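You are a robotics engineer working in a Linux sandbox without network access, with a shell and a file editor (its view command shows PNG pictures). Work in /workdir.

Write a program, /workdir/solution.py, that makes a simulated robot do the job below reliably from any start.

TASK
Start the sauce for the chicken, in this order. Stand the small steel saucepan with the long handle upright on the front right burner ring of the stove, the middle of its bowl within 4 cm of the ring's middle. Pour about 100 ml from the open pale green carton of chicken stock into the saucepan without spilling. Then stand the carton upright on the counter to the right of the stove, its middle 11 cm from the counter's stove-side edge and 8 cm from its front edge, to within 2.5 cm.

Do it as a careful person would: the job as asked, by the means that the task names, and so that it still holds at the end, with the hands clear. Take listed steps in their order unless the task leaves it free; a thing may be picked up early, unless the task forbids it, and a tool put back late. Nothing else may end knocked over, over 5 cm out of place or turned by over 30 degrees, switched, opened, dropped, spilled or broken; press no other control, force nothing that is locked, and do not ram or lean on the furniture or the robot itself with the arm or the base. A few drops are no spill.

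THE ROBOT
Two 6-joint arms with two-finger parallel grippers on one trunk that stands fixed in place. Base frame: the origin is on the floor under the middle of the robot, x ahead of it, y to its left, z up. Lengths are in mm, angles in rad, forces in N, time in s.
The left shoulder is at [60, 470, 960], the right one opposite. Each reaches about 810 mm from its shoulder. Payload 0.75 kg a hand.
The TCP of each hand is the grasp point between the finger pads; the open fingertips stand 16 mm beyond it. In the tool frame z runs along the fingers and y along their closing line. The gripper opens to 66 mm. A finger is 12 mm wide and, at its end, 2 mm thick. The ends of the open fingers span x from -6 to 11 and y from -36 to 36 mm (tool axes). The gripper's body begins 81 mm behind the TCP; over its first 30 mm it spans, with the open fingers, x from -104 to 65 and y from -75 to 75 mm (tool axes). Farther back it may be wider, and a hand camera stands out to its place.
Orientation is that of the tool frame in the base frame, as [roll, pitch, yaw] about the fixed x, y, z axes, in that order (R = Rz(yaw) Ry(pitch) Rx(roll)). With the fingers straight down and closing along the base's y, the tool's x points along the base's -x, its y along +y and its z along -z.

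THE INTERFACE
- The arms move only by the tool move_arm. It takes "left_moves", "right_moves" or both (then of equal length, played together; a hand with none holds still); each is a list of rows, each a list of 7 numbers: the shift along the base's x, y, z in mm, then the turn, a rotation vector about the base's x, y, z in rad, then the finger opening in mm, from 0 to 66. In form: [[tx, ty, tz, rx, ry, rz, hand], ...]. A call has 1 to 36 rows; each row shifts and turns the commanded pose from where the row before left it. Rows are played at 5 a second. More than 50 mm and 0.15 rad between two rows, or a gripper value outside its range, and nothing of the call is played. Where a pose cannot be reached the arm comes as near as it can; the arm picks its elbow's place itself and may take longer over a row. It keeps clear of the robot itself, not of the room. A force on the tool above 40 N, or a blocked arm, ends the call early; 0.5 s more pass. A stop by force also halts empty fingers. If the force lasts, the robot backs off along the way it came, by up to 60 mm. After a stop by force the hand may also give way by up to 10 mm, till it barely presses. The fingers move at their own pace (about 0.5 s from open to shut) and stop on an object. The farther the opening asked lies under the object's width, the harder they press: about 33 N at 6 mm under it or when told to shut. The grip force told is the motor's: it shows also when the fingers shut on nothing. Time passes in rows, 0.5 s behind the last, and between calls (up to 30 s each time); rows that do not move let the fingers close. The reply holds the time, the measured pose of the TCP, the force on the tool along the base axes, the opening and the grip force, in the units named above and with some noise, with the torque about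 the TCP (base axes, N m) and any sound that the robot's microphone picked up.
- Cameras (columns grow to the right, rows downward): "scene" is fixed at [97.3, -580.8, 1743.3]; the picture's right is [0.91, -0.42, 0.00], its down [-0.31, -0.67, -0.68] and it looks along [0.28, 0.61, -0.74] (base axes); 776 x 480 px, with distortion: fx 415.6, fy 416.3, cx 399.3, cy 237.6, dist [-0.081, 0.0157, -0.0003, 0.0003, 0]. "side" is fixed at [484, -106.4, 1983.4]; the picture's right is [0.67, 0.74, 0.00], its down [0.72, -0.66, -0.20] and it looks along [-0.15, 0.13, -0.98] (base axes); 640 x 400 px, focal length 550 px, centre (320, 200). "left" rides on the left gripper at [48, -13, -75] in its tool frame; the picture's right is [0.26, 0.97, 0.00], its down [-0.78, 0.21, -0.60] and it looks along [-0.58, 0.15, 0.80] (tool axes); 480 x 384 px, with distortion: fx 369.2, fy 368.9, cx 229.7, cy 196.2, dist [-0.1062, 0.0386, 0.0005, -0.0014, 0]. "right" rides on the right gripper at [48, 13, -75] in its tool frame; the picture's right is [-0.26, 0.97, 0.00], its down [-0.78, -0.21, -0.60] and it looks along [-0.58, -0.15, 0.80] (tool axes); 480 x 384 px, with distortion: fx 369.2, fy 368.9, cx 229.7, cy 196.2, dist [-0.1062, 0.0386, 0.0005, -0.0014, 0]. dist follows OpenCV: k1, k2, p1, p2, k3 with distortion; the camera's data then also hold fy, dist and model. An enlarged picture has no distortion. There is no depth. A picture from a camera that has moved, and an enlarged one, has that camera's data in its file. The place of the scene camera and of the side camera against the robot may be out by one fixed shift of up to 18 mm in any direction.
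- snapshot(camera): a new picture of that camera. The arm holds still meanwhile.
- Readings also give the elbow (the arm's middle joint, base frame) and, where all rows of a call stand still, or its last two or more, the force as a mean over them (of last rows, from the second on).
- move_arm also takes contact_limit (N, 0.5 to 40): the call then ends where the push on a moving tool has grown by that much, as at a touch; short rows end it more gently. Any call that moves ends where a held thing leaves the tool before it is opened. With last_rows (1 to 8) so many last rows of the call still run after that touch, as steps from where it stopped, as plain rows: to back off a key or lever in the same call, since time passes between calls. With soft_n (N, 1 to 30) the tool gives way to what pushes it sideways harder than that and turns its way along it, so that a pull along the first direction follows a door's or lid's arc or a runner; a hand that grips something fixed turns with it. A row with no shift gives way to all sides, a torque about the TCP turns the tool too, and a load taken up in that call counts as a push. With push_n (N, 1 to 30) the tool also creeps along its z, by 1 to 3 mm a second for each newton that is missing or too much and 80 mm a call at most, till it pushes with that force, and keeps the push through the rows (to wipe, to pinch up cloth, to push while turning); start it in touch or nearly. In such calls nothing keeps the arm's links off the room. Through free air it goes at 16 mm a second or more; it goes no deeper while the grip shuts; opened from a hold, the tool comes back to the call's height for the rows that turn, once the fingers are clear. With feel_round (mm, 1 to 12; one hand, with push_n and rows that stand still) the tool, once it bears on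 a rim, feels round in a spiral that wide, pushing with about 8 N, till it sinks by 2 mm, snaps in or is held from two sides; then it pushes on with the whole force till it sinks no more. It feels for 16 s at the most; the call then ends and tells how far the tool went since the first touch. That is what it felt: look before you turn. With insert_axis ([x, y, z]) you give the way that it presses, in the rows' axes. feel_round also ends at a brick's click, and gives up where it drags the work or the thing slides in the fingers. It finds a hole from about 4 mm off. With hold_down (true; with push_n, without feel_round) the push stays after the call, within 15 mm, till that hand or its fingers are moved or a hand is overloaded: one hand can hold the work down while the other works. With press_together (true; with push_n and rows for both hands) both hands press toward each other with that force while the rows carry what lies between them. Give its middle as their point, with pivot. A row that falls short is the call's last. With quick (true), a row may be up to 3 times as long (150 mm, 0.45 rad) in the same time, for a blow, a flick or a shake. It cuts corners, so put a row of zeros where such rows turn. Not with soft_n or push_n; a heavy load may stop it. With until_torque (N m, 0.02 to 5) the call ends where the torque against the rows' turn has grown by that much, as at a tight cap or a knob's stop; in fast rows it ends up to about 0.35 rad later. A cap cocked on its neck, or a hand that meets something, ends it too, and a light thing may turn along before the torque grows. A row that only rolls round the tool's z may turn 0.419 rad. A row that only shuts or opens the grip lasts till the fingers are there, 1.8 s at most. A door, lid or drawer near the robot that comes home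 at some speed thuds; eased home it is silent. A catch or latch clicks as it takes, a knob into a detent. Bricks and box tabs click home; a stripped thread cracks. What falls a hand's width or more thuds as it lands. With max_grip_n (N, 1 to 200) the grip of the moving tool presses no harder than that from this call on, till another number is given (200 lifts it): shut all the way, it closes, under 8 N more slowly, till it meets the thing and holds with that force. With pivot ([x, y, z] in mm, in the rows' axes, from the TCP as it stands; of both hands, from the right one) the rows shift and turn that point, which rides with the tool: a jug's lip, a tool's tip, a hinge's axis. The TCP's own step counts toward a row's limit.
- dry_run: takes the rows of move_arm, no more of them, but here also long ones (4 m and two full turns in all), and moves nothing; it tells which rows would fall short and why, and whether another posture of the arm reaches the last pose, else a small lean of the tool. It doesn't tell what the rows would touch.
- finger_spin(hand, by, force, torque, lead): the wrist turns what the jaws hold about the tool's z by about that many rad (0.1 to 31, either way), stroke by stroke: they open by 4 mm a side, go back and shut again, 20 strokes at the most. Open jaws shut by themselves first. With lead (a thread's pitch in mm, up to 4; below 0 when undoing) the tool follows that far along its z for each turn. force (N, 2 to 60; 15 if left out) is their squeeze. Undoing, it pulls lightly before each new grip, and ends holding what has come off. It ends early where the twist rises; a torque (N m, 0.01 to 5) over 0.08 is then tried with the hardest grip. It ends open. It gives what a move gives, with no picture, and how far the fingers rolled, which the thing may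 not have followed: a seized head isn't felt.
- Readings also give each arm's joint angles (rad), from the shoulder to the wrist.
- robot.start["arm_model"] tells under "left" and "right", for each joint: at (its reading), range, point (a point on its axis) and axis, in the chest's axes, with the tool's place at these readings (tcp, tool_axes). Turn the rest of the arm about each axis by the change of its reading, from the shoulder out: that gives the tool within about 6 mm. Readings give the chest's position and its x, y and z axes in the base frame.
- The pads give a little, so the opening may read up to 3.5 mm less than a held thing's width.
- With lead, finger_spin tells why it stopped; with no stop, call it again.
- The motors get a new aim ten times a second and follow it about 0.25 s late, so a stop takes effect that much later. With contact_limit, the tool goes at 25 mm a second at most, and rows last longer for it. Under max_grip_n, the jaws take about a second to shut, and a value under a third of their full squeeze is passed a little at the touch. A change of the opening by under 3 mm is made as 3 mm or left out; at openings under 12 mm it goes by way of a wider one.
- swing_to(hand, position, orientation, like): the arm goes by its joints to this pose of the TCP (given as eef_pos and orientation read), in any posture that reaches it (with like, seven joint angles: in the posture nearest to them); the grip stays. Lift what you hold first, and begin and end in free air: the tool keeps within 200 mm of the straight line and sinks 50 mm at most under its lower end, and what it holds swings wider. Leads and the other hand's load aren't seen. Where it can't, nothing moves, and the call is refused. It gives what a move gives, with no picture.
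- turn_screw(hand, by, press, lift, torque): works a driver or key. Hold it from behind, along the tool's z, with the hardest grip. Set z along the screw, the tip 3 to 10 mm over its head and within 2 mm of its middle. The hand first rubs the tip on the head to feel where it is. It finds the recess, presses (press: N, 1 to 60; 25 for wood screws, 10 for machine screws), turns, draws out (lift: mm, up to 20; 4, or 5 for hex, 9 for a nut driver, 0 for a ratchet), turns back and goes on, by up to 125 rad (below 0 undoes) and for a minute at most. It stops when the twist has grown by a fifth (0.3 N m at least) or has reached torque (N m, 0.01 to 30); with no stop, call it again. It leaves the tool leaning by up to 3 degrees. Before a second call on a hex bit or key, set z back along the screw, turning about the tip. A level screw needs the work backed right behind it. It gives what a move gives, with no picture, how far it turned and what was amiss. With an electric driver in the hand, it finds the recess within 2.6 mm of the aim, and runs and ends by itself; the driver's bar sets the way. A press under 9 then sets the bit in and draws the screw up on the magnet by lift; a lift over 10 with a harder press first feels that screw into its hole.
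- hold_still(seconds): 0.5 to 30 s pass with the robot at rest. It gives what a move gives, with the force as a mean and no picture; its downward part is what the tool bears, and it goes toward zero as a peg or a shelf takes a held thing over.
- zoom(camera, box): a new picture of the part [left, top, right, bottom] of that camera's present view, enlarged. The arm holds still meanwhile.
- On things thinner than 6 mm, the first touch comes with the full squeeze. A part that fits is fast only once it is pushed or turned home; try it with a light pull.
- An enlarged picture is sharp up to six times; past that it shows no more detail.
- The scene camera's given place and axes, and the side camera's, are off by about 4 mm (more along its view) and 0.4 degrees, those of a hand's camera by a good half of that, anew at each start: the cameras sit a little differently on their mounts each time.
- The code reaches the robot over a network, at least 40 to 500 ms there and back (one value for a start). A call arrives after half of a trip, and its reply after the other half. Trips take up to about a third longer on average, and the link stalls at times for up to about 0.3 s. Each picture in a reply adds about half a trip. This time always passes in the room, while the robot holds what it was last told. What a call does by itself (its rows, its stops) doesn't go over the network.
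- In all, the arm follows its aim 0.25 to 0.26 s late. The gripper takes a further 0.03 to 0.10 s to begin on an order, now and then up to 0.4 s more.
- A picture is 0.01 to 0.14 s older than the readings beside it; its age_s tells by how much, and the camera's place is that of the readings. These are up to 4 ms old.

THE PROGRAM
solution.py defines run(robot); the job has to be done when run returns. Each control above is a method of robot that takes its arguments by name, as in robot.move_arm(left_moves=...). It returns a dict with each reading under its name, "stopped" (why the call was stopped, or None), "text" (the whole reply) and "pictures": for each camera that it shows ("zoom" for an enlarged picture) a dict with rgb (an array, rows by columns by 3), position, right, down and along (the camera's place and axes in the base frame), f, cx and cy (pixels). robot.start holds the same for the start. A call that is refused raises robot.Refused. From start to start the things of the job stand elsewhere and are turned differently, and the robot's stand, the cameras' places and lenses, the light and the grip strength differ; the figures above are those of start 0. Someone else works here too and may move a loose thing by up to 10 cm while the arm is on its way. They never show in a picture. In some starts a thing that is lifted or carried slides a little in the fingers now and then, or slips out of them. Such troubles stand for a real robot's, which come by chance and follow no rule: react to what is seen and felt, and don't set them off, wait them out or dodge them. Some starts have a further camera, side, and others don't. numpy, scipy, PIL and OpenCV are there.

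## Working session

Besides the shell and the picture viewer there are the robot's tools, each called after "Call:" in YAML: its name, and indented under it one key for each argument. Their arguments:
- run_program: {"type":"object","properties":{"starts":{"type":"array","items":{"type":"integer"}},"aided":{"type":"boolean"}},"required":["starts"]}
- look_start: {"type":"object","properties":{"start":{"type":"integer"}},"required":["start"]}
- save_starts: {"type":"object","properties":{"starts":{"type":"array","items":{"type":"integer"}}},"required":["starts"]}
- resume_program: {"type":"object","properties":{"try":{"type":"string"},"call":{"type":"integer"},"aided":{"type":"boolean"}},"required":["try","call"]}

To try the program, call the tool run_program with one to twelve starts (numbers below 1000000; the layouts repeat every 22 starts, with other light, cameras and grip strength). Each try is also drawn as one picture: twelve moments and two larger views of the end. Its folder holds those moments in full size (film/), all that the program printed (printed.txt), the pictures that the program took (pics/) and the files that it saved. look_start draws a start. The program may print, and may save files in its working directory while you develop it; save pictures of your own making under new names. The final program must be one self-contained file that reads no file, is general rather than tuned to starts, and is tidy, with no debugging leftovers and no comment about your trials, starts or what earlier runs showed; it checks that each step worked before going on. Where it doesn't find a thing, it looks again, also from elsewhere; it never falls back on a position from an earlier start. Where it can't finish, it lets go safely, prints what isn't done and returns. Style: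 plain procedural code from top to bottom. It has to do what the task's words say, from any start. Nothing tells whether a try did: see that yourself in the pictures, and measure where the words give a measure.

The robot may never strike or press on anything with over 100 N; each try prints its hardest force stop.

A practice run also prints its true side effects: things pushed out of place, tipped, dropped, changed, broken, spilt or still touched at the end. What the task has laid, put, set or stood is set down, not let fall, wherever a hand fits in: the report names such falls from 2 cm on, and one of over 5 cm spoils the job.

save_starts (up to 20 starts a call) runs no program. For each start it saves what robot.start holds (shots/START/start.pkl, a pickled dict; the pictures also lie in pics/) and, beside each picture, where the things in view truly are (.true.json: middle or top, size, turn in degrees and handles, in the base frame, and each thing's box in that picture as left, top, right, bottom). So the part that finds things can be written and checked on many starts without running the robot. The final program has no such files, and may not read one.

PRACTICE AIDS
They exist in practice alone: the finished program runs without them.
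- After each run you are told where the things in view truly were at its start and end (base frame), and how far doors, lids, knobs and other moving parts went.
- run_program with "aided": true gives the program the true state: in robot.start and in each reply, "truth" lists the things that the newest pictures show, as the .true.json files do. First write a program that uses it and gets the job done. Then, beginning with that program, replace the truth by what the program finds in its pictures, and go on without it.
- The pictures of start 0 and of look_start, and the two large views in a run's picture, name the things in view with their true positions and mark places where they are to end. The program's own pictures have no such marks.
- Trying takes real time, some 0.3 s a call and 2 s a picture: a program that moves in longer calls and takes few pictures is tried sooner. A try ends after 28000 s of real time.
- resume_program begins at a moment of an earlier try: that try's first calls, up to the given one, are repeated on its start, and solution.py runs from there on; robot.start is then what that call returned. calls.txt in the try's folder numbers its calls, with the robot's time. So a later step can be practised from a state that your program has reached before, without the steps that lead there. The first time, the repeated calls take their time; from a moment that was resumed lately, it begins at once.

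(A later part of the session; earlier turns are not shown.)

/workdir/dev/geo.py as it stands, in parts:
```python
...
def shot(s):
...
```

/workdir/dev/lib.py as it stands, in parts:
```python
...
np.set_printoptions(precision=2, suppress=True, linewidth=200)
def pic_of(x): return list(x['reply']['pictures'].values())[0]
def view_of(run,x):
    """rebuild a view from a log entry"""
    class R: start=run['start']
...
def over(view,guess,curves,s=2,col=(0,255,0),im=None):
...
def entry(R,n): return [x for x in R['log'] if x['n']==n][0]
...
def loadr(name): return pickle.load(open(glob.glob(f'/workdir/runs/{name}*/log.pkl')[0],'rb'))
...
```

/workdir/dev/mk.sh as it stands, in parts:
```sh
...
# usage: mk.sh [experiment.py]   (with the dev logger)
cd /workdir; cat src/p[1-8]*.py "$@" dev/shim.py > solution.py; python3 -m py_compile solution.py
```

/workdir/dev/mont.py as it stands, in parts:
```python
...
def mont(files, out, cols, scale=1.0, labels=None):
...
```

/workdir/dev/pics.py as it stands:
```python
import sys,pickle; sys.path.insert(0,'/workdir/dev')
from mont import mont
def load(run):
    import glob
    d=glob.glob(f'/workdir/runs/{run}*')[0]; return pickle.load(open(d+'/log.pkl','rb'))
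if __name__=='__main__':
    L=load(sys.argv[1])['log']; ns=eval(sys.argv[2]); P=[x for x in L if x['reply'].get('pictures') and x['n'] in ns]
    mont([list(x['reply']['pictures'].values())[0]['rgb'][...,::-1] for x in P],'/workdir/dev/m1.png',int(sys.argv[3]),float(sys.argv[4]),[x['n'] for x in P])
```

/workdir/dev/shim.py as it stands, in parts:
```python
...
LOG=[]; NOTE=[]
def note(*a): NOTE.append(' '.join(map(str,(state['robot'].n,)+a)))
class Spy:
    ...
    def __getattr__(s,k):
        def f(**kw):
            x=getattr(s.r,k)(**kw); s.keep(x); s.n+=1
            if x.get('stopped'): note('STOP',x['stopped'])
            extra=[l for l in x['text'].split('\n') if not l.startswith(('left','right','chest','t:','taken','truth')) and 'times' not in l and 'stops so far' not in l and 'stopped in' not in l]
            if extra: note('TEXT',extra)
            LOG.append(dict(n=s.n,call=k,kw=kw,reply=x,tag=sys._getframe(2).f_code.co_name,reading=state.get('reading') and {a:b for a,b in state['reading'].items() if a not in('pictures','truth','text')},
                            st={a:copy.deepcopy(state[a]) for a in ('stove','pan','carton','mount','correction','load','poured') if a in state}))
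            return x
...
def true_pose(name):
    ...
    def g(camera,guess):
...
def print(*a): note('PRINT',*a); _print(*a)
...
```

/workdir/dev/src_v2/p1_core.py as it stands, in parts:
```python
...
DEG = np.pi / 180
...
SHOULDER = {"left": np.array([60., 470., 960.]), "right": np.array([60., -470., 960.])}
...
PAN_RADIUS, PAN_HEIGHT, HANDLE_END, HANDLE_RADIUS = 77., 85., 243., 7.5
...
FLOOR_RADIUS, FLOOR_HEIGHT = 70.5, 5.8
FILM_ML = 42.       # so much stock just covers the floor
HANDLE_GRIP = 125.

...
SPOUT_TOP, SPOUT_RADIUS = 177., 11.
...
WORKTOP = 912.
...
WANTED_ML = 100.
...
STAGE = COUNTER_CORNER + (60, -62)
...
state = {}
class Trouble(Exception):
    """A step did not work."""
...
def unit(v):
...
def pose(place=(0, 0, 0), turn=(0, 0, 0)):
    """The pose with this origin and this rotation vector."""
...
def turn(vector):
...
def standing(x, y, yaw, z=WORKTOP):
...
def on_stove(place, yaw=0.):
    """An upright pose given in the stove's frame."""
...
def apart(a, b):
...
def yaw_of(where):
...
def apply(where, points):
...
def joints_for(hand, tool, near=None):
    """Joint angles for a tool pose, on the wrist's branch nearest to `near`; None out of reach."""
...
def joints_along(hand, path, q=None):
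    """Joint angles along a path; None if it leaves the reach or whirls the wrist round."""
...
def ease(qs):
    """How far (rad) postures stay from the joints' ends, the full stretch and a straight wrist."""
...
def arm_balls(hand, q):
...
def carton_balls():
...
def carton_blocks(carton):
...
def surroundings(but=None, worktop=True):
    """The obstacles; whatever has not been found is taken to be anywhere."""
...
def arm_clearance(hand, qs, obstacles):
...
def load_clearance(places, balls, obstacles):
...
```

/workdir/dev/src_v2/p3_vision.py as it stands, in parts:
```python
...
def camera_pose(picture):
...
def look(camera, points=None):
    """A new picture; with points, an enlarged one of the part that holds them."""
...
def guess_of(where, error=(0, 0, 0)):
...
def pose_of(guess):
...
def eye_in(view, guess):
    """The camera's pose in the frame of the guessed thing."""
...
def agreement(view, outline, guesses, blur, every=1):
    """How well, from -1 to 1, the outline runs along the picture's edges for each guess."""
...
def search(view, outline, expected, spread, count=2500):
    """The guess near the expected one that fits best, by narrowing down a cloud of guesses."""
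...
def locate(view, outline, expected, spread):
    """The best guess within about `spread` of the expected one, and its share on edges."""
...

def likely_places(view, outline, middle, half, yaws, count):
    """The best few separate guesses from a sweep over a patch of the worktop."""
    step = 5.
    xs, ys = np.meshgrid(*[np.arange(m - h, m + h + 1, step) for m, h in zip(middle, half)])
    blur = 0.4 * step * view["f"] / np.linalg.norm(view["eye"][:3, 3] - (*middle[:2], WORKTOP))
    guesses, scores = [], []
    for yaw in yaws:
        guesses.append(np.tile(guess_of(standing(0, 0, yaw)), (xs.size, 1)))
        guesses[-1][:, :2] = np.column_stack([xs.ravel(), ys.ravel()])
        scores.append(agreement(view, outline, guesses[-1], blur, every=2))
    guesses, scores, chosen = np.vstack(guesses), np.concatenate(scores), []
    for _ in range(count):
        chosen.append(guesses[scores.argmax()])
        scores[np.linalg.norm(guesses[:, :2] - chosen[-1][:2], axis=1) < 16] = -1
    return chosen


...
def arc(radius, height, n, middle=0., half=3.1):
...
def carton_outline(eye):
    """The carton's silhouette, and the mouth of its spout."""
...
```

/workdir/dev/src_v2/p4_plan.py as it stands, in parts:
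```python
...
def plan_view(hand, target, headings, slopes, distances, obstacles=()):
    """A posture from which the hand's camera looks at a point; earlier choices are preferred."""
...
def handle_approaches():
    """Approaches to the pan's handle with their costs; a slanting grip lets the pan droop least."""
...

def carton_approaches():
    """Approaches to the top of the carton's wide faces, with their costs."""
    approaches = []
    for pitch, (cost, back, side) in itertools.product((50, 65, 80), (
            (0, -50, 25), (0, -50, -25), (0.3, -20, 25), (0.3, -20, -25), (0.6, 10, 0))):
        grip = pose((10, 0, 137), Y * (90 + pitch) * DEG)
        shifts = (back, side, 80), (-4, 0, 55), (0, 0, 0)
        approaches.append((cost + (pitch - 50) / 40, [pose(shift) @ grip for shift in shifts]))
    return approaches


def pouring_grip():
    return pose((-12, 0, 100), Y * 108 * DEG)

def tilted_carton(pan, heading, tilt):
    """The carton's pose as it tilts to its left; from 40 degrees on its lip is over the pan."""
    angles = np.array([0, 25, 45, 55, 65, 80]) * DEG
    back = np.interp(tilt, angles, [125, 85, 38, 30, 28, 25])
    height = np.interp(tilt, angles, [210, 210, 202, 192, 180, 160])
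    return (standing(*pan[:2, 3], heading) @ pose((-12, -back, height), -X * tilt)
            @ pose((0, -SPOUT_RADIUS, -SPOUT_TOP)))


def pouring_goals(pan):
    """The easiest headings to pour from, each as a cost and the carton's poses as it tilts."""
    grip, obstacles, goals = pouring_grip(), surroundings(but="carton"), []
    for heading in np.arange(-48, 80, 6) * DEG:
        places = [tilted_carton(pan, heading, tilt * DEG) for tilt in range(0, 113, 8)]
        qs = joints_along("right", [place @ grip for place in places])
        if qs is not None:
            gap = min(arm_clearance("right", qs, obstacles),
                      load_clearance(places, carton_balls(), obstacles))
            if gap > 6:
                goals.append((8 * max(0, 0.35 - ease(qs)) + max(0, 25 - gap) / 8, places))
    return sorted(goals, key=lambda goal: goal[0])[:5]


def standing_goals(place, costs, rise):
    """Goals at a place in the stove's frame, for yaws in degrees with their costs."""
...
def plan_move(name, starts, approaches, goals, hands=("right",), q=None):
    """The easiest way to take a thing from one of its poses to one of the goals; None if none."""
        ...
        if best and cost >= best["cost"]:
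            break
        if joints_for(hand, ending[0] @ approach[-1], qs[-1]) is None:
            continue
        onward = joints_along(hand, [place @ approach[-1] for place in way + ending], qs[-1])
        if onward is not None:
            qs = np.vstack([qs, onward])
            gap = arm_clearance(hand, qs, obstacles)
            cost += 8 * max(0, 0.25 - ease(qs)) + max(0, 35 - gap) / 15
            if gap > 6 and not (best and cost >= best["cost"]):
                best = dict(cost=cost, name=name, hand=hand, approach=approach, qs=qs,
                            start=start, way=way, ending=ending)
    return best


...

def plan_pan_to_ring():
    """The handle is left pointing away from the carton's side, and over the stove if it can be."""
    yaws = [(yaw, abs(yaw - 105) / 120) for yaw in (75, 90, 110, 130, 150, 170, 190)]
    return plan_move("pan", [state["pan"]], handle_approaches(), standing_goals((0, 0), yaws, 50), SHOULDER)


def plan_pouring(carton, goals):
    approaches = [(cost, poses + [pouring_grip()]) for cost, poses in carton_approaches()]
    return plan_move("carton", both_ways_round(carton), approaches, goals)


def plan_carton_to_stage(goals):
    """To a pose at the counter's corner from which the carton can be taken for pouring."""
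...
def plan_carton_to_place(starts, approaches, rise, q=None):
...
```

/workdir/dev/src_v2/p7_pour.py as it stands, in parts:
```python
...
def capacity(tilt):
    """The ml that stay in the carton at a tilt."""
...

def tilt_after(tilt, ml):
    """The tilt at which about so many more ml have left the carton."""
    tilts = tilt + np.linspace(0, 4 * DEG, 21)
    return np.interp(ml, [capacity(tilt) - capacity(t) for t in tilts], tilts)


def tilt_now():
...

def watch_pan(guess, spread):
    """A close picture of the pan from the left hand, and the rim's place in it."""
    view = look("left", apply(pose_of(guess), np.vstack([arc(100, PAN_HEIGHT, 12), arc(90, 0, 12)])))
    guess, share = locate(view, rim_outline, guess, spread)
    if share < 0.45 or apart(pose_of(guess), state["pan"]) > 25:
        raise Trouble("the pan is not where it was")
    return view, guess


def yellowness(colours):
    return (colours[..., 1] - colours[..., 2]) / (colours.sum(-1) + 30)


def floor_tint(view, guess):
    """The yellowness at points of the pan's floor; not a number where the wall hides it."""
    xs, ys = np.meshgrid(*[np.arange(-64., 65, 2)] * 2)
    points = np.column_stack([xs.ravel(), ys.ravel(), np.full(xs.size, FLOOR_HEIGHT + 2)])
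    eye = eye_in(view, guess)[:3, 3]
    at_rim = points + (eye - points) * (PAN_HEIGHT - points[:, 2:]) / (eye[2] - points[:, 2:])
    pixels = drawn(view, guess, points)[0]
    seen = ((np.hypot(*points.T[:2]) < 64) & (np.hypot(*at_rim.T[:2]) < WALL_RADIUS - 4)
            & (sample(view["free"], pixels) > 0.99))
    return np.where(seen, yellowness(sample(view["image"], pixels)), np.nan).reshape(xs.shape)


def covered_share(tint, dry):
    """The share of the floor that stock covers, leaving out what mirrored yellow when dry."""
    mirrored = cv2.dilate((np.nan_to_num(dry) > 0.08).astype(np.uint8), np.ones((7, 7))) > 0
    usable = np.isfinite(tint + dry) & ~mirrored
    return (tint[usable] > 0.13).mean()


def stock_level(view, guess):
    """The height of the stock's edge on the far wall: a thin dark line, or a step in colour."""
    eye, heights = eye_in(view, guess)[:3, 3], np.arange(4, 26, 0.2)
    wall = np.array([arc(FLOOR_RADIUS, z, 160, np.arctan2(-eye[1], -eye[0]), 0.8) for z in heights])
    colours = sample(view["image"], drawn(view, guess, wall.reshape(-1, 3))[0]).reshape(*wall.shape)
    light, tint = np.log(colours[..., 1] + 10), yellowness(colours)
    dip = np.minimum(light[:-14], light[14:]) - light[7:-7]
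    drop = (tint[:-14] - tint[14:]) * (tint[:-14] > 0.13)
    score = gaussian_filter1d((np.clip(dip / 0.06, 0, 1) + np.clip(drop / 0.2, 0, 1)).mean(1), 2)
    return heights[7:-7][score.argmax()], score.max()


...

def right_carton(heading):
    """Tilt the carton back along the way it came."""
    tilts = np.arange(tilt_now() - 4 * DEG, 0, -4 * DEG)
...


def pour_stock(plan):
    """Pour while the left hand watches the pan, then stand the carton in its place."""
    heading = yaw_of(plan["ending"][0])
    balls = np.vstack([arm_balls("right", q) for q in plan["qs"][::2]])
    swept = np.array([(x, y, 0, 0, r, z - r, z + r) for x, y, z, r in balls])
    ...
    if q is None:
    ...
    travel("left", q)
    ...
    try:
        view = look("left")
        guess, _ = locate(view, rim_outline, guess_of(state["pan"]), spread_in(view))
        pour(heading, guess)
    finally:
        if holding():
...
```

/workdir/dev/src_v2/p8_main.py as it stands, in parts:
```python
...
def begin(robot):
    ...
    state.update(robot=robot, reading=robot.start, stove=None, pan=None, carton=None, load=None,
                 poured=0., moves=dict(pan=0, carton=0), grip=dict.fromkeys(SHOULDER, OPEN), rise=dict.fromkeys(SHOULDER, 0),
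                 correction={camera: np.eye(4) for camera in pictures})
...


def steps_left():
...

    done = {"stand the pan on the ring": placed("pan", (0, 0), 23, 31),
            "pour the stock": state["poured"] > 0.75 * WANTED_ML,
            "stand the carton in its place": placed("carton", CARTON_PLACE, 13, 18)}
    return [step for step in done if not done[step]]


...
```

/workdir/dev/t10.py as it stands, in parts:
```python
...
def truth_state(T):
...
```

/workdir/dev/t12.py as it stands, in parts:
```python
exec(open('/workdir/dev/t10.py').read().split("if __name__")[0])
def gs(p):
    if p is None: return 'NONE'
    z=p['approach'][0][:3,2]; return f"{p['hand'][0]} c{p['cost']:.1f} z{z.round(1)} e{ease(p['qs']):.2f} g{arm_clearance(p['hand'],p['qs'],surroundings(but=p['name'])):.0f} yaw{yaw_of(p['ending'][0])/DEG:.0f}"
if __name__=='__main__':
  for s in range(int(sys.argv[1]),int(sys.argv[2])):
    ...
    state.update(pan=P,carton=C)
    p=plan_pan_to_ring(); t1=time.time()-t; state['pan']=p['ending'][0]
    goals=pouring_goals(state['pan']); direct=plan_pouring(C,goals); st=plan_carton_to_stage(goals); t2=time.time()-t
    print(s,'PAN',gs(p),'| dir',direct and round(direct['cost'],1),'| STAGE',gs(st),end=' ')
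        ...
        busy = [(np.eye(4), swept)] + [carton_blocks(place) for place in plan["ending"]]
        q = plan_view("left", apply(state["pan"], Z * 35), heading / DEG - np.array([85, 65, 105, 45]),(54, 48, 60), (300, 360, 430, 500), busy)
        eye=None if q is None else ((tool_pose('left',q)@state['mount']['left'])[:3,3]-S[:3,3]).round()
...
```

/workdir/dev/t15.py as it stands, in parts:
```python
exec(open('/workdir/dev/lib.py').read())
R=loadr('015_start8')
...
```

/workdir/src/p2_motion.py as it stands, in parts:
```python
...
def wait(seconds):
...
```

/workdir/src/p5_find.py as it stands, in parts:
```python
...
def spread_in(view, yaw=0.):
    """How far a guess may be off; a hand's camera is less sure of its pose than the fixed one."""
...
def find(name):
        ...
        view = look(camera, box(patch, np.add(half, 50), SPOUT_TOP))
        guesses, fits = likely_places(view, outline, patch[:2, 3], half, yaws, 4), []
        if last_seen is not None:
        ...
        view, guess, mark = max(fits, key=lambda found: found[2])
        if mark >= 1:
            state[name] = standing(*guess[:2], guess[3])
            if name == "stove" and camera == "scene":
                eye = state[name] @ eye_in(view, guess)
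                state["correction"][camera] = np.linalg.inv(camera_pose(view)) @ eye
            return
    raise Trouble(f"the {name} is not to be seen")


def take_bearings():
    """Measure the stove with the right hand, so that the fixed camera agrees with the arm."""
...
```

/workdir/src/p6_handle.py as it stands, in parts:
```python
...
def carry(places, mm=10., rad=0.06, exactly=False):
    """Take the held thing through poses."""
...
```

```bash
cd /workdir; export OMP_NUM_THREADS=1; cat > dev/ed.py <<'E'
def sub(f,a,b):
    import glob
    f=glob.glob(f'/workdir/src/{f}*.py')[0] if len(f)==2 else f
    s=open(f).read(); assert s.count(a)==1,(f,a,s.count(a)); open(f,'w').write(s.replace(a,b))
def redef(f,name,new):
    """replace a top-level function"""
    import glob,re
    f=glob.glob(f'/workdir/src/{f}*.py')[0]; s=open(f).read()
    m=re.search(r'^def '+name+r'\(.*?(?=^\S|\Z)'.replace('.*?','[^\n]*\n.*?'),s,re.S|re.M); assert m,name
    open(f,'w').write(s[:m.start()]+(new.strip('\n')+'\n\n\n' if new.strip() else '')+s[m.end():])
E
python3 - <<'E'
exec(open('/workdir/dev/ed.py').read())
redef('p3','likely_places','''
def likely_places(view, outline, middle, half, yaws, count):
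    """The best few separate guesses from a sweep over a patch of the worktop."""
    step = 5.
    xs, ys = (np.array_split(np.arange(m - h, m + h + 1, step), 4) for m, h in zip(middle, half))
    tiles = [np.array([(x, y, WORKTOP, yaw, 0, 0, 0) for x in some_xs for y in some_ys])
             for some_xs, some_ys, yaw in itertools.product(xs, ys, yaws)]
    blur = 0.4 * step * view["f"] / np.linalg.norm(view["eye"][:3, 3] - (*middle, WORKTOP))
    scores = np.concatenate([agreement(view, outline, tile, blur, every=2) for tile in tiles])
    guesses, chosen = np.vstack(tiles), []
    for _ in range(count):
        chosen.append(guesses[scores.argmax()])
        scores[np.linalg.norm(guesses[:, :2] - chosen[-1][:2], axis=1) < 16] = -1
    return chosen
''')
sub('p5','''        if mark >= 1:
            state[name] = standing(*guess[:2], guess[3])
            if name == "stove" and camera == "scene":
                eye = state[name] @ eye_in(view, guess)
                state["correction"][camera] = np.linalg.inv(camera_pose(view)) @ eye
            return
''','''        if mark >= 1:
            state[name] = standing(*guess[:2], guess[3])
            if camera == "scene" and name == "stove":
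                eye = state[name] @ eye_in(view, guess)
                state["correction"][camera] = np.linalg.inv(camera_pose(view)) @ eye
            elif camera == "scene":
                sight = guess[:3] + Z * PAN_HEIGHT - view["eye"][:3, 3]
                state[name][:2, 3] += sight[:2] * (WORKTOP - guess[2]) / sight[2]
            return
''')
redef('p4','carton_approaches','''
def carton_approaches():
    """Approaches to the top of the carton's wide faces, with their costs."""
    approaches = []
    for (cost, pitch, x), (extra, back, side) in itertools.product(
            ((0, 50, 10), (0.4, 65, 10), (0.8, 80, 10), (0.8, 50, -12), (1.5, 40, -12)),
            ((0, -50, 25), (0, -50, -25), (0.3, -20, 25), (0.3, -20, -25), (0.6, 10, 0))):
        grip = pose((x, 0, 137), Y * (90 + pitch) * DEG)
        shifts = (back, side, 80), (-4, 0, 55), (0, 0, 0)
        approaches.append((cost + extra, [pose(shift) @ grip for shift in shifts]))
    return approaches
''')
redef('p4','tilted_carton','''
def tilted_carton(tilt):
    """The carton's pose, from a spot in the pan, as it tilts to its left; its lip leads the way."""
    angles = np.array([0, 25, 45, 55, 65, 80]) * DEG
    back = np.interp(tilt, angles, [125, 85, 38, 30, 28, 25])
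    height = np.interp(tilt, angles, [210, 210, 202, 192, 180, 160])
    return pose((0, -back, height), -X * tilt) @ pose((0, -SPOUT_RADIUS, -SPOUT_TOP))
''')
redef('p4','pouring_goals','''
def pouring_goals(pan):
    """The easiest ways to pour, each as a cost and the carton's poses as it tilts."""
    grip, obstacles, goals = pouring_grip(), surroundings(but="carton"), []
    for heading, (cost, short) in itertools.product(np.arange(-48, 80, 6), ((0, 10), (0.9, 26))):
        spot = standing(*pan[:2, 3], heading * DEG) @ pose(-X * short)
        places = [spot @ tilted_carton(tilt * DEG) for tilt in range(0, 113, 8)]
        qs = joints_along("right", [place @ grip for place in places])
        if qs is not None:
            gap = min(arm_clearance("right", qs, obstacles),
                      load_clearance(places, carton_balls(), obstacles))
            if gap > 6:
                goals.append((cost + 8 * max(0, 0.4 - ease(qs)) + max(0, 25 - gap) / 8, places))
    return sorted(goals, key=lambda goal: goal[0])[:5]
''')
redef('p4','plan_pan_to_ring','''
def plan_pan_to_ring():
    """The handle is left pointing away from the carton's side, and over the stove if it can be.

    On a ring at the end of the pouring arm's reach, the pan stands a little towards that arm.
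    """
    to_arm = (SHOULDER["right"] - state["stove"][:3, 3])[:2]
    place = unit(to_arm) * np.interp(np.linalg.norm(to_arm), (740, 790), (0, 12))
    yaws = [(yaw, abs(yaw - 105) / 120) for yaw in (75, 90, 110, 130, 150, 170, 190)]
    return plan_move("pan", [state["pan"]], handle_approaches(), standing_goals(place, yaws, 50),
                     SHOULDER)
''')
sub('p1','''FILM_ML = 42.       # so much stock just covers the floor
''','''POOL_RADIUS, POOL_ML = 60., 34.      # the stock spreads this far before it begins to rise
''')
redef('p7','watch_pan','''
def watch_pan(guess):
    """A close picture of the pan from the left hand, and the rim's place in it."""
    view = look("left", apply(pose_of(guess), np.vstack([arc(100, PAN_HEIGHT, 12), arc(90, 0, 12)])))
    guess, share = locate(view, rim_outline, guess, [3, 3, 2, 0, 0.01, 0.01, 0.005])
    if share < 0.45 or apart(pose_of(guess), state["pan"]) > 30:
        raise Trouble("the pan is not where it was")
    return view, guess
''')
sub('p7','(colours.sum(-1) + 30)','(colours.sum(-1) + 150)')
sub('p7','''    xs, ys = np.meshgrid(*[np.arange(-64., 65, 2)] * 2)''','''    xs, ys = np.meshgrid(*[np.linspace(-POOL_RADIUS, POOL_RADIUS, 61)] * 2)''')
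sub('p7','(np.hypot(*points.T[:2]) < 64)','(np.hypot(*points.T[:2]) < POOL_RADIUS)')
sub('p7','np.nan_to_num(dry) > 0.08','np.nan_to_num(dry) > 0.09')
sub('p7','(tint[usable] > 0.13).mean()','(tint[usable] > 0.11).mean()')
sub('p7','(tint[:-14] > 0.13)','(tint[:-14] > 0.11)')
redef('p7','pour','''
def tilt_on(spot, tilt, ml):
    """Tilt so much further that about so many ml leave the carton; gives the new tilt."""
    tilts = tilt + np.linspace(0, 4 * DEG, 21)
    tilt = np.interp(ml, [capacity(tilt) - capacity(t) for t in tilts], tilts)
    if tilt > 120 * DEG:
        raise Trouble("the carton is empty")
    carry([spot @ tilted_carton(tilt)], mm=8., rad=0.02)
    return tilt


def pour(spot):
    """Tilt in small steps until the wanted amount has left the carton.

    The first pool on the pan's floor tells how full the carton was, and from then on its tilt
    tells what is left in it. A pool is measured once the splashes round it have run off.
    """
    view = look("left")
    _, guess = watch_pan(locate(view, rim_outline, guess_of(state["pan"]), spread_in(view))[0])
    carry([spot @ tilted_carton(tilt * DEG) for tilt in range(0, 45, 4)])
    view, guess = watch_pan(guess)
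    dry, tilt, share = floor_tint(view, guess), tilt_now(), 0
    while state["poured"] < POOL_ML:
        tilt = tilt_on(spot, tilt, 18 if share > 0.03 else 24)
        for seconds in (2, 22):
            wait(seconds)
            view, guess = watch_pan(guess)
            share = covered_share(floor_tint(view, guess), dry)
            if share < 0.03:
                break
        if share < 0.9 or state["poured"] < 4:
            state["fill"] = capacity(tilt_now()) + POOL_ML * share
        state["poured"] = POOL_ML * share
        if share >= 0.9:
            state["poured"] = max(POOL_ML, state["fill"] - capacity(tilt_now()))
    while state["poured"] < WANTED_ML - 5:
        left = capacity(tilt) - (state["fill"] - WANTED_ML)
        tilt = tilt_on(spot, tilt, np.clip(left, 6, 24))
        wait(12 if left < 24 else 2)
        state["poured"] = max(state["poured"], state["fill"] - capacity(tilt_now()))
        view, guess = watch_pan(guess)
        floor_tint(view, guess)
''')
redef('p7','tilt_after','')
redef('p7','right_carton','''
def right_carton(spot):
    """Tilt the carton back along the way it came."""
    tilts = np.arange(tilt_now() - 4 * DEG, 0, -4 * DEG)
    carry([spot @ tilted_carton(tilt) for tilt in [*tilts, 0]], mm=10., rad=0.05)
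''')
sub('p7','''    heading = yaw_of(plan["ending"][0])
''','''    spot = plan["ending"][0] @ np.linalg.inv(tilted_carton(0))
''')
sub('p7','heading / DEG - np','yaw_of(spot) / DEG - np')
sub('p7','''        view = look("left")
        guess, _ = locate(view, rim_outline, guess_of(state["pan"]), spread_in(view))
        pour(heading, guess)
''','''        pour(spot)
''')
sub('p7','right_carton(heading)','right_carton(spot)')
sub('p8','poured=0., moves','fill=None, poured=0., moves')
sub('p8','(0, 0), 23, 31','(0, 0), 26, 32')
sub('p8','CARTON_PLACE, 13, 18','CARTON_PLACE, 14, 18')
E
cat > dev/t19.py <<'E'
exec(open('/workdir/dev/t12.py').read().split("if __name__")[0])
def trial(s,rng,k):
    d,T=shot(s)
    class R: start=d
    begin(R); S,P,C=truth_state(T); n=lambda mm,deg=0: pose((*rng.uniform(-mm,mm,2),0))
    jig=lambda W,mm,deg: n(mm)@W@turn(Z*rng.uniform(-deg,deg)*DEG)
    S=n(5)@S; state.update(stove=S,pan=jig(P,5,2),carton=jig(C,6,3)); t=time.time(); C=state['carton']
    p=plan_pan_to_ring(); out=f'{s} PAN {gs(p)}'
    if p is None: return out
    state['pan']=jig(p['ending'][0],10,6)
    goals=pouring_goals(state['pan']); st=plan_carton_to_stage(goals)
    out+=f' | STAGE {gs(st)}'
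    if st:
        state['carton']=jig(st['ending'][0],9,4); plan=plan_pouring(state['carton'],goals); out+=f" | POUR {gs(plan)}"
        if plan:
            out+=' q2 %.2f'%plan['qs'][:,2].min()
            balls = np.vstack([arm_balls("right", q) for q in plan["qs"][::2]])
            swept = np.array([(x, y, 0, 0, r, z - r, z + r) for x, y, z, r in balls])
            busy = [(np.eye(4), swept)] + [carton_blocks(place) for place in plan["ending"]]
            q = plan_view("left", apply(state["pan"], Z * 35), yaw_of(plan['ending'][0]) / DEG - np.array([85, 65, 105, 45]),(54, 48, 60), (300, 360, 430, 500), busy)
            on=plan_carton_to_place([plan['ending'][0]],[(0,plan['approach'][-1:])],100,plan['qs'][-len(plan['ending'])])
            out+=f" | {'NONE view' if q is None else ''} ON {gs(on)}"
    import re
    return re.sub(r'z\[.*?\] ','',out)+f' {time.time()-t:.0f}s'
if __name__=='__main__':
    rng=np.random.default_rng(int(time.time()))
    for s in map(int,sys.argv[1].split(',')): print(trial(s,rng,0),flush=True)
E
(python3 dev/t19.py 8,18,8,18,8,18,0,1,10,13,15 > /tmp/a.txt 2>&1 &) ; python3 dev/t19.py 2,3,5,6,9,14,16,17,19,20,21; sleep 20; cat /tmp/a.txt
```

```text
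Traceback (most recent call last):
  File "/workdir/dev/t19.py", line 1, in <module>
    exec(open('/workdir/dev/t12.py').read().split("if __name__")[0])
    ~~~~^^^^^^^^^^^^^^^^^^^^^^^^^^^^^^^^^^^^^^^^^^^^^^^^^^^^^^^^^^^^
  File "<string>", line 1
    exec(open('/workdir/dev/t10.py').read().split("
                                                  ^
SyntaxError: unterminated string literal (detected at line 1)Traceback (most recent call last):
  File "/workdir/dev/t19.py", line 1, in <module>
    exec(open('/workdir/dev/t12.py').read().split("if __name__")[0])
    ~~~~^^^^^^^^^^^^^^^^^^^^^^^^^^^^^^^^^^^^^^^^^^^^^^^^^^^^^^^^^^^^
  File "<string>", line 1
    exec(open('/workdir/dev/t10.py').read().split("
                                                  ^
SyntaxError: unterminated string literal (detected at line 1)
```

```bash
cd /workdir; export OMP_NUM_THREADS=1; sed -i "1s/.*/exec(open('\/workdir\/dev\/t12.py').read().split('\\\\nif __name__')[0])/" dev/t19.py; head -1 dev/t19.py
(python3 dev/t19.py 8,18,8,18,8,18,0,1,10,13,15 > /tmp/a.txt 2>&1 &) ; python3 dev/t19.py 2,3,5,6,9,14,16,17,19,20,21; sleep 10; cat /tmp/a.txt
```

```text
exec(open('/workdir/dev/t12.py').read().split('\nif __name__')[0])
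2 PAN l c0.1 e0.39 g59 yaw110 | STAGE r c4.3 e0.50 g16 yaw15 | POUR r c1.8 e0.41 g31 yaw6 q2 0.88 |  ON r c0.9 e0.75 g40 yaw0 8s
3 PAN l c0.1 e0.62 g66 yaw110 | STAGE r c3.9 e0.40 g36 yaw-15 | POUR r c2.0 e0.58 g21 yaw-12 q2 1.58 |  ON r c0.7 e0.35 g38 yaw0 24s
5 PAN l c0.1 e0.62 g66 yaw110 | STAGE r c3.8 e0.41 g36 yaw-15 | POUR r c2.0 e0.50 g21 yaw-18 q2 1.44 |  ON r c0.7 e0.36 g38 yaw0 23s
6 PAN l c1.2 e0.23 g55 yaw90 | STAGE r c5.2 e0.44 g7 yaw15 | POUR r c2.0 e0.38 g31 yaw6 q2 0.83 |  ON r c0.9 e0.73 g40 yaw0 11s
9 PAN l c1.7 e0.32 g54 yaw170 | STAGE r c3.9 e0.33 g40 yaw0 | POUR r c2.0 e0.49 g21 yaw0 q2 1.03 |  ON r c0.9 e0.75 g38 yaw0 28s
14 PAN r c1.8 e0.26 g47 yaw-170 | STAGE r c4.1 e0.28 g36 yaw-15 | POUR r c2.1 e0.43 g21 yaw12 q2 1.53 |  ON r c0.9 e0.43 g38 yaw0 11s
16 PAN l c0.5 e0.43 g63 yaw110 | STAGE r c4.3 e0.51 g15 yaw15 | POUR r c1.8 e0.42 g31 yaw6 q2 0.90 |  ON r c0.9 e0.76 g40 yaw0 8s
17 PAN l c0.1 e0.64 g66 yaw110 | STAGE r c3.8 e0.29 g20 yaw0 | POUR r c1.8 e0.46 g31 yaw0 q2 0.97 |  ON r c0.8 e0.71 g40 yaw0 11s
19 PAN l c1.5 e0.31 g55 yaw-170 | STAGE r c5.1 e0.50 g11 yaw15 | POUR r c2.3 e0.51 g26 yaw12 q2 1.06 |  ON r c0.9 e0.74 g40 yaw0 14s
20 PAN l c0.1 e0.60 g66 yaw110 | STAGE r c5.2 e0.49 g8 yaw15 | POUR r c1.9 e0.38 g31 yaw6 q2 0.83 |  ON r c0.9 e0.74 g40 yaw0 10s
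21 PAN l c0.1 e0.60 g66 yaw110 | STAGE r c4.1 e0.51 g21 yaw15 | POUR r c1.8 e0.50 g31 yaw18 q2 1.04 |  ON r c0.9 e0.59 g40 yaw0 11s
8 PAN l c0.1 e0.51 g66 yaw110 | STAGE r c8.4 e0.15 g7 yaw15 | POUR r c4.6 e0.30 g21 yaw30 q2 0.69 |  ON r c1.7 e0.30 g24 yaw0 6s
18 PAN l c0.1 e0.55 g66 yaw110 | STAGE NONE 6s
8 PAN l c0.1 e0.56 g66 yaw110 | STAGE NONE 6s
18 PAN l c0.1 e0.53 g66 yaw110 | STAGE r c8.2 e0.07 g6 yaw15 | POUR r c3.7 e0.31 g31 yaw18 q2 0.69 |  ON r c0.9 e0.58 g40 yaw0 6s
8 PAN l c0.1 e0.52 g66 yaw110 | STAGE NONE 8s
18 PAN l c0.1 e0.57 g66 yaw110 | STAGE r c5.7 e0.19 g12 yaw15 | POUR r c3.2 e0.28 g21 yaw30 q2 0.63 |  ON r c0.9 e0.33 g38 yaw0 10s
0 PAN l c1.5 e0.28 g55 yaw-170 | STAGE r c4.1 e0.44 g19 yaw15 | POUR r c2.1 e0.42 g27 yaw6 q2 0.90 |  ON r c0.9 e0.76 g40 yaw0 11s
1 PAN r c1.9 e0.25 g47 yaw-170 | STAGE r c4.6 e0.27 g8 yaw0 | POUR r c1.8 e0.46 g31 yaw12 q2 1.21 |  ON r c0.9 e0.46 g40 yaw0 13s
10 PAN r c0.5 e0.45 g63 yaw130 | STAGE r c3.7 e0.48 g62 yaw30 | POUR r c3.2 e0.14 g21 yaw-30 q2 1.85 |  ON r c1.0 e0.22 g38 yaw0 23s
13 PAN r c1.9 e0.23 g47 yaw170 | STAGE r c3.4 e0.29 g33 yaw-15 | POUR r c1.8 e0.74 g31 yaw0 q2 1.49 |  ON r c0.8 e0.43 g40 yaw0 16s
15 PAN l c0.5 e0.39 g57 yaw110 | STAGE r c3.4 e0.30 g35 yaw-15 | POUR r c2.4 e0.53 g21 yaw-12 q2 1.58 |  ON r c0.8 e0.49 g38 yaw-15 20s
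```

```bash
cd /workdir; export OMP_NUM_THREADS=1; cat > dev/t20.py <<'E'
exec(open('/workdir/dev/t12.py').read().split('\nif __name__')[0])
d,T=shot(8)
class R: start=d
begin(R); S,P,C=truth_state(T); state.update(stove=S,pan=on_stove((-7,-10),110*DEG),carton=C); print(yaw_of(C)/DEG)
ob=surroundings(but='carton')
for pitch in (45,50,55,60,65,70,75):
  for x in (-20,-8,4,16):
    row=[]
    for sh in ((0,0,0),(-4,0,55),(-50,25,80),(-20,25,80),(-35,45,65),(-60,45,60)):
        q=joints_for('right',C@pose(sh)@pose((x,0,137),Y*(90+pitch)*DEG))
        row.append('    --   ' if q is None else f'{q[2]:.2f} {arm_clearance("right",[q],ob):4.0f}')
    print(pitch,f'{x:3d}',' | '.join(row))
E
python3 dev/t20.py
```

```text
Traceback (most recent call last):
  File "/workdir/dev/t20.py", line 4, in <module>
    begin(R); S,P,C=truth_state(T); state.update(stove=S,pan=on_stove((-7,-10),110*DEG),carton=C); print(yaw_of(C)/DEG)
                                                             ~~~~~~~~^^^^^^^^^^^^^^^^^^
  File "<string>", line 106, in on_stove
ValueError: matmul: Input operand 0 does not have enough dimensions (has 0, gufunc core with signature (n?,k),(k,m?)->(n?,m?) requires 1)
```

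```bash
cd /workdir; export OMP_NUM_THREADS=1; sed -i "s/state.update(stove=S,/state['stove']=S; state.update(/" dev/t20.py; python3 dev/t20.py
```

```text
90.0
45 -20 1.01   -9 | 0.79  -11 | 1.01    8 | 0.91    8 | 1.15   27 | 1.23   30
45  -8 0.97   -3 | 0.73   -5 | 0.97    7 | 0.87   11 | 1.12   28 | 1.20   28
45   4 0.92    4 | 0.67    1 | 0.93    7 | 0.82   15 | 1.08   30 | 1.17   27
45  16 0.87   10 | 0.59    9 | 0.89    9 | 0.77   20 | 1.04   33 | 1.14   28
50 -20 0.92   -6 | 0.65   -8 | 0.91    7 | 0.80   10 | 1.06   27 | 1.15   28
50  -8 0.87    0 | 0.57   -2 | 0.87    7 | 0.74   13 | 1.03   29 | 1.12   27
50   4 0.82    8 | 0.47    6 | 0.82    8 | 0.68   18 | 0.99   31 | 1.09   27
50  16 0.75   10 |     --    | 0.77   11 | 0.61   23 | 0.94   35 | 1.05   28
55 -20 0.82   -3 | 0.44   -5 | 0.80    7 | 0.66   11 | 0.97   28 | 1.07   28
55  -8 0.76    5 |     --    | 0.75    8 | 0.58   15 | 0.93   30 | 1.04   27
55   4 0.68   11 |     --    | 0.69   10 | 0.48   21 | 0.88   33 | 1.00   28
55  16 0.60   12 |     --    | 0.62   13 |     --    | 0.83   37 | 0.96   30
60 -20 0.69    2 |     --    | 0.66    7 | 0.45   14 | 0.87   29 | 0.98   27
60  -8 0.60   10 |     --    | 0.59    9 |     --    | 0.81   32 | 0.94   27
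60   4 0.50   13 |     --    | 0.50   12 |     --    | 0.75   35 | 0.90   29
60  16     --    |     --    | 0.37   16 |     --    | 0.68   40 | 0.85   31
65 -20 0.51    7 |     --    | 0.48    8 |     --    | 0.74   30 | 0.89   27
65  -8     --    |     --    |     --    |     --    | 0.68   34 | 0.84   28
65   4     --    |     --    |     --    |     --    | 0.59   38 | 0.78   30
65  16     --    |     --    |     --    |     --    | 0.48   44 | 0.72   34
70 -20     --    |     --    |     --    |     --    | 0.59   33 | 0.78   28
70  -8     --    |     --    |     --    |     --    | 0.48   37 | 0.71   29
70   4     --    |     --    |     --    |     --    |     --    | 0.64   32
70  16     --    |     --    |     --    |     --    |     --    | 0.55   36
75 -20     --    |     --    |     --    |     --    |     --    | 0.65   29
75  -8     --    |     --    |     --    |     --    |     --    | 0.56   31
75   4     --    |     --    |     --    |     --    |     --    | 0.44   35
75  16     --    |     --    |     --    |     --    |     --    |     --   
```

```bash
cd /workdir; export OMP_NUM_THREADS=1; python3 - <<'E'
exec(open('/workdir/dev/ed.py').read())
sub('p4','(0.8, 50, -12), (1.5, 40, -12)','(0.5, 45, 16), (1.2, 40, 22)')
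sub('p4','((0, -50, 25), (0, -50, -25), (0.3, -20, 25), (0.3, -20, -25), (0.6, 10, 0))','((0, -50, 30), (0, -50, -30), (0.3, -20, 30), (0.3, -20, -30), (0.6, 10, 0))')
sub('p4','''max(0, 35 - gap) / 15
            if gap > 6 and''','''max(0, 35 - gap) / 15 + max(0, 10 - gap) / 3
            if gap > 0 and''')
s=open('dev/shim.py').read()
s=s.replace("LOG.append(dict(n=s.n,call=k,kw=kw,reply=x,","y=dict(x); y.pop('truth',0); y['pictures']={a:dict(b,rgb=cv2.imencode('.jpg',b['rgb'],[1,96])[1]) for a,b in (x.get('pictures') or {}).items()}\n            LOG.append(dict(n=s.n,call=k,kw=kw,reply=y,true={a:true_pose(a) for a in ('stove','pan','carton')} if y['pictures'] else None,")
s=s.replace("'load','poured')","'load','poured','fill')")
s=s.replace("def note(*a): NOTE.append(' '.join(map(str,(state['robot'].n,)+a)))","def note(*a): NOTE.append(' '.join(map(str,(state['robot'].n,)+a))); open('notes.txt','w').write('\\n'.join(NOTE)+'\\n')")
open('dev/shim.py','w').write(s)
s=open('dev/lib.py').read()
s=s.replace("def pic_of(x): return list(x['reply']['pictures'].values())[0]","def pic_of(x):\n    p=list(x['reply']['pictures'].values())[0]\n    return p if p['rgb'].ndim==3 else dict(p,rgb=cv2.imdecode(p['rgb'],1))")
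open('dev/lib.py','w').write(s)
E
cat > dev/t21.py <<'E'
exec(open('/workdir/dev/lib.py').read())
# rank of the true carton in the sweeps of logged runs
for name,cases in (('015_start3',{17:(462,-331),111:(402,-355),283:(427,-425),337:(420,-404),291:(427,-425)}),('015_start9',{80:(462,-181),191:(407,-205),355:(429,-259),18:(462,-181),87:(462,-181)}),('015_start8',{21:(512,-81),159:(466,-115),166:(466,-115),326:(661,-4)})):
    R=loadr(name)
    for n,T in cases.items():
        x=entry(R,n)
        if x['tag']!='find': print(n,x['tag']); continue
        v=view_of(R,x); t=time.time(); c=likely_places(v,carton_outline,on_stove((-40,-240))[:2,3],(150,200),np.arange(12)*np.pi/12,4)
        print(name,n,v['camera'],[round(np.linalg.norm(g[:2]-T)) for g in c],round(time.time()-t,1))
E
(python3 dev/t19.py 8,18,8,18,8,18,8,18,8,18,6,20,1 > /tmp/a.txt 2>&1 &) ; python3 dev/t21.py; sleep 45; cat /tmp/a.txt
```

```text
015_start3 17 scene [3, 78, 104, 20] 1.6
015_start3 111 scene [4, 28, 204, 34] 1.5
015_start3 283 scene [231, 289, 276, 97] 1.5
015_start3 337 scene [3, 220, 277, 254] 1.8
015_start3 291 right [10, 68, 136, 55] 1.3
015_start9 80 scene [67, 243, 94, 68] 1.9
015_start9 191 scene [21, 2, 40, 20] 1.8
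015_start9 355 scene [59, 6, 79, 46] 1.3
015_start9 18 scene [67, 94, 68, 4] 1.2
015_start9 87 right [9, 21, 19, 99] 1.1
015_start8 21 scene [3, 137, 86, 93] 2.0
015_start8 159 scene [4, 129, 100, 115] 2.0
015_start8 166 right [10, 93, 17, 78] 1.5
015_start8 326 scene [5, 38, 45, 39] 1.4
8 PAN l c0.1 e0.54 g66 yaw110 | STAGE r c10.7 e0.22 g4 yaw15 | POUR r c5.1 e0.13 g31 yaw12 q2 0.43 |  ON r c0.9 e0.60 g40 yaw0 7s
18 PAN l c0.1 e0.52 g66 yaw110 | STAGE r c8.2 e0.26 g6 yaw15 | POUR r c3.7 e0.25 g31 yaw24 q2 0.57 |  ON r c0.9 e0.45 g40 yaw0 6s
8 PAN l c0.1 e0.56 g66 yaw110 | STAGE r c8.0 e0.30 g4 yaw15 | POUR r c2.7 e0.32 g31 yaw30 q2 0.77 |  ON r c0.9 e0.32 g40 yaw0 6s
18 PAN l c0.1 e0.57 g66 yaw110 | STAGE r c6.6 e0.32 g9 yaw15 | POUR r c3.3 e0.31 g31 yaw30 q2 0.69 |  ON r c0.9 e0.33 g40 yaw0 6s
8 PAN l c0.1 e0.49 g66 yaw110 | STAGE r c5.5 e0.28 g17 yaw15 | POUR r c3.3 e0.29 g21 yaw24 q2 0.66 |  ON r c0.9 e0.43 g38 yaw0 9s
18 PAN l c0.1 e0.58 g66 yaw110 | STAGE r c6.8 e0.28 g13 yaw15 | POUR r c4.3 e0.29 g21 yaw30 q2 0.65 |  ON r c1.4 e0.31 g28 yaw0 9s
8 PAN l c0.1 e0.49 g66 yaw110 | STAGE r c8.5 e0.27 g7 yaw15 | POUR r c3.9 e0.30 g21 yaw24 q2 0.67 |  ON r c0.9 e0.43 g38 yaw0 9s
18 PAN l c0.1 e0.52 g66 yaw110 | STAGE r c6.7 e0.21 g11 yaw15 | POUR r c4.1 e0.30 g31 yaw24 q2 0.68 |  ON r c0.9 e0.43 g40 yaw0 6s
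8 PAN l c0.1 e0.55 g66 yaw110 | STAGE r c10.7 e0.26 g0 yaw15 | POUR r c3.3 e0.29 g21 yaw30 q2 0.65 |  ON r c0.9 e0.33 g38 yaw0 8s
```

```bash
cd /workdir; export OMP_NUM_THREADS=1; cat > dev/t22.py <<'E'
exec(open('/workdir/dev/lib.py').read())
ims=[]
for name,n,T in (('015_start3',283,(427,-425,0)),('015_start9',80,(462,-181,90)),('015_start9',355,(429,-259,2)),('015_start8',159,(466,-115,15))):
    R=loadr(name); x=entry(R,n); v=view_of(R,x); g=guess_of(standing(T[0],T[1],T[2]*DEG))
    im=over(v,g,carton_outline(eye_in(v,g)[:3,3]),s=1)
    c=likely_places(v,carton_outline,on_stove((-40,-240))[:2,3],(150,200),np.arange(12)*np.pi/12,4)
    im=over(v,c[0],carton_outline(eye_in(v,c[0])[:3,3]),s=1,col=(0,0,255),im=im); print(im.shape)
    ims.append(im)
mont(ims,'dev/m1.png',2,1)
E
python3 dev/t22.py
```

```text
(481, 776, 3)
(481, 776, 3)
(481, 776, 3)
(481, 776, 3)
```

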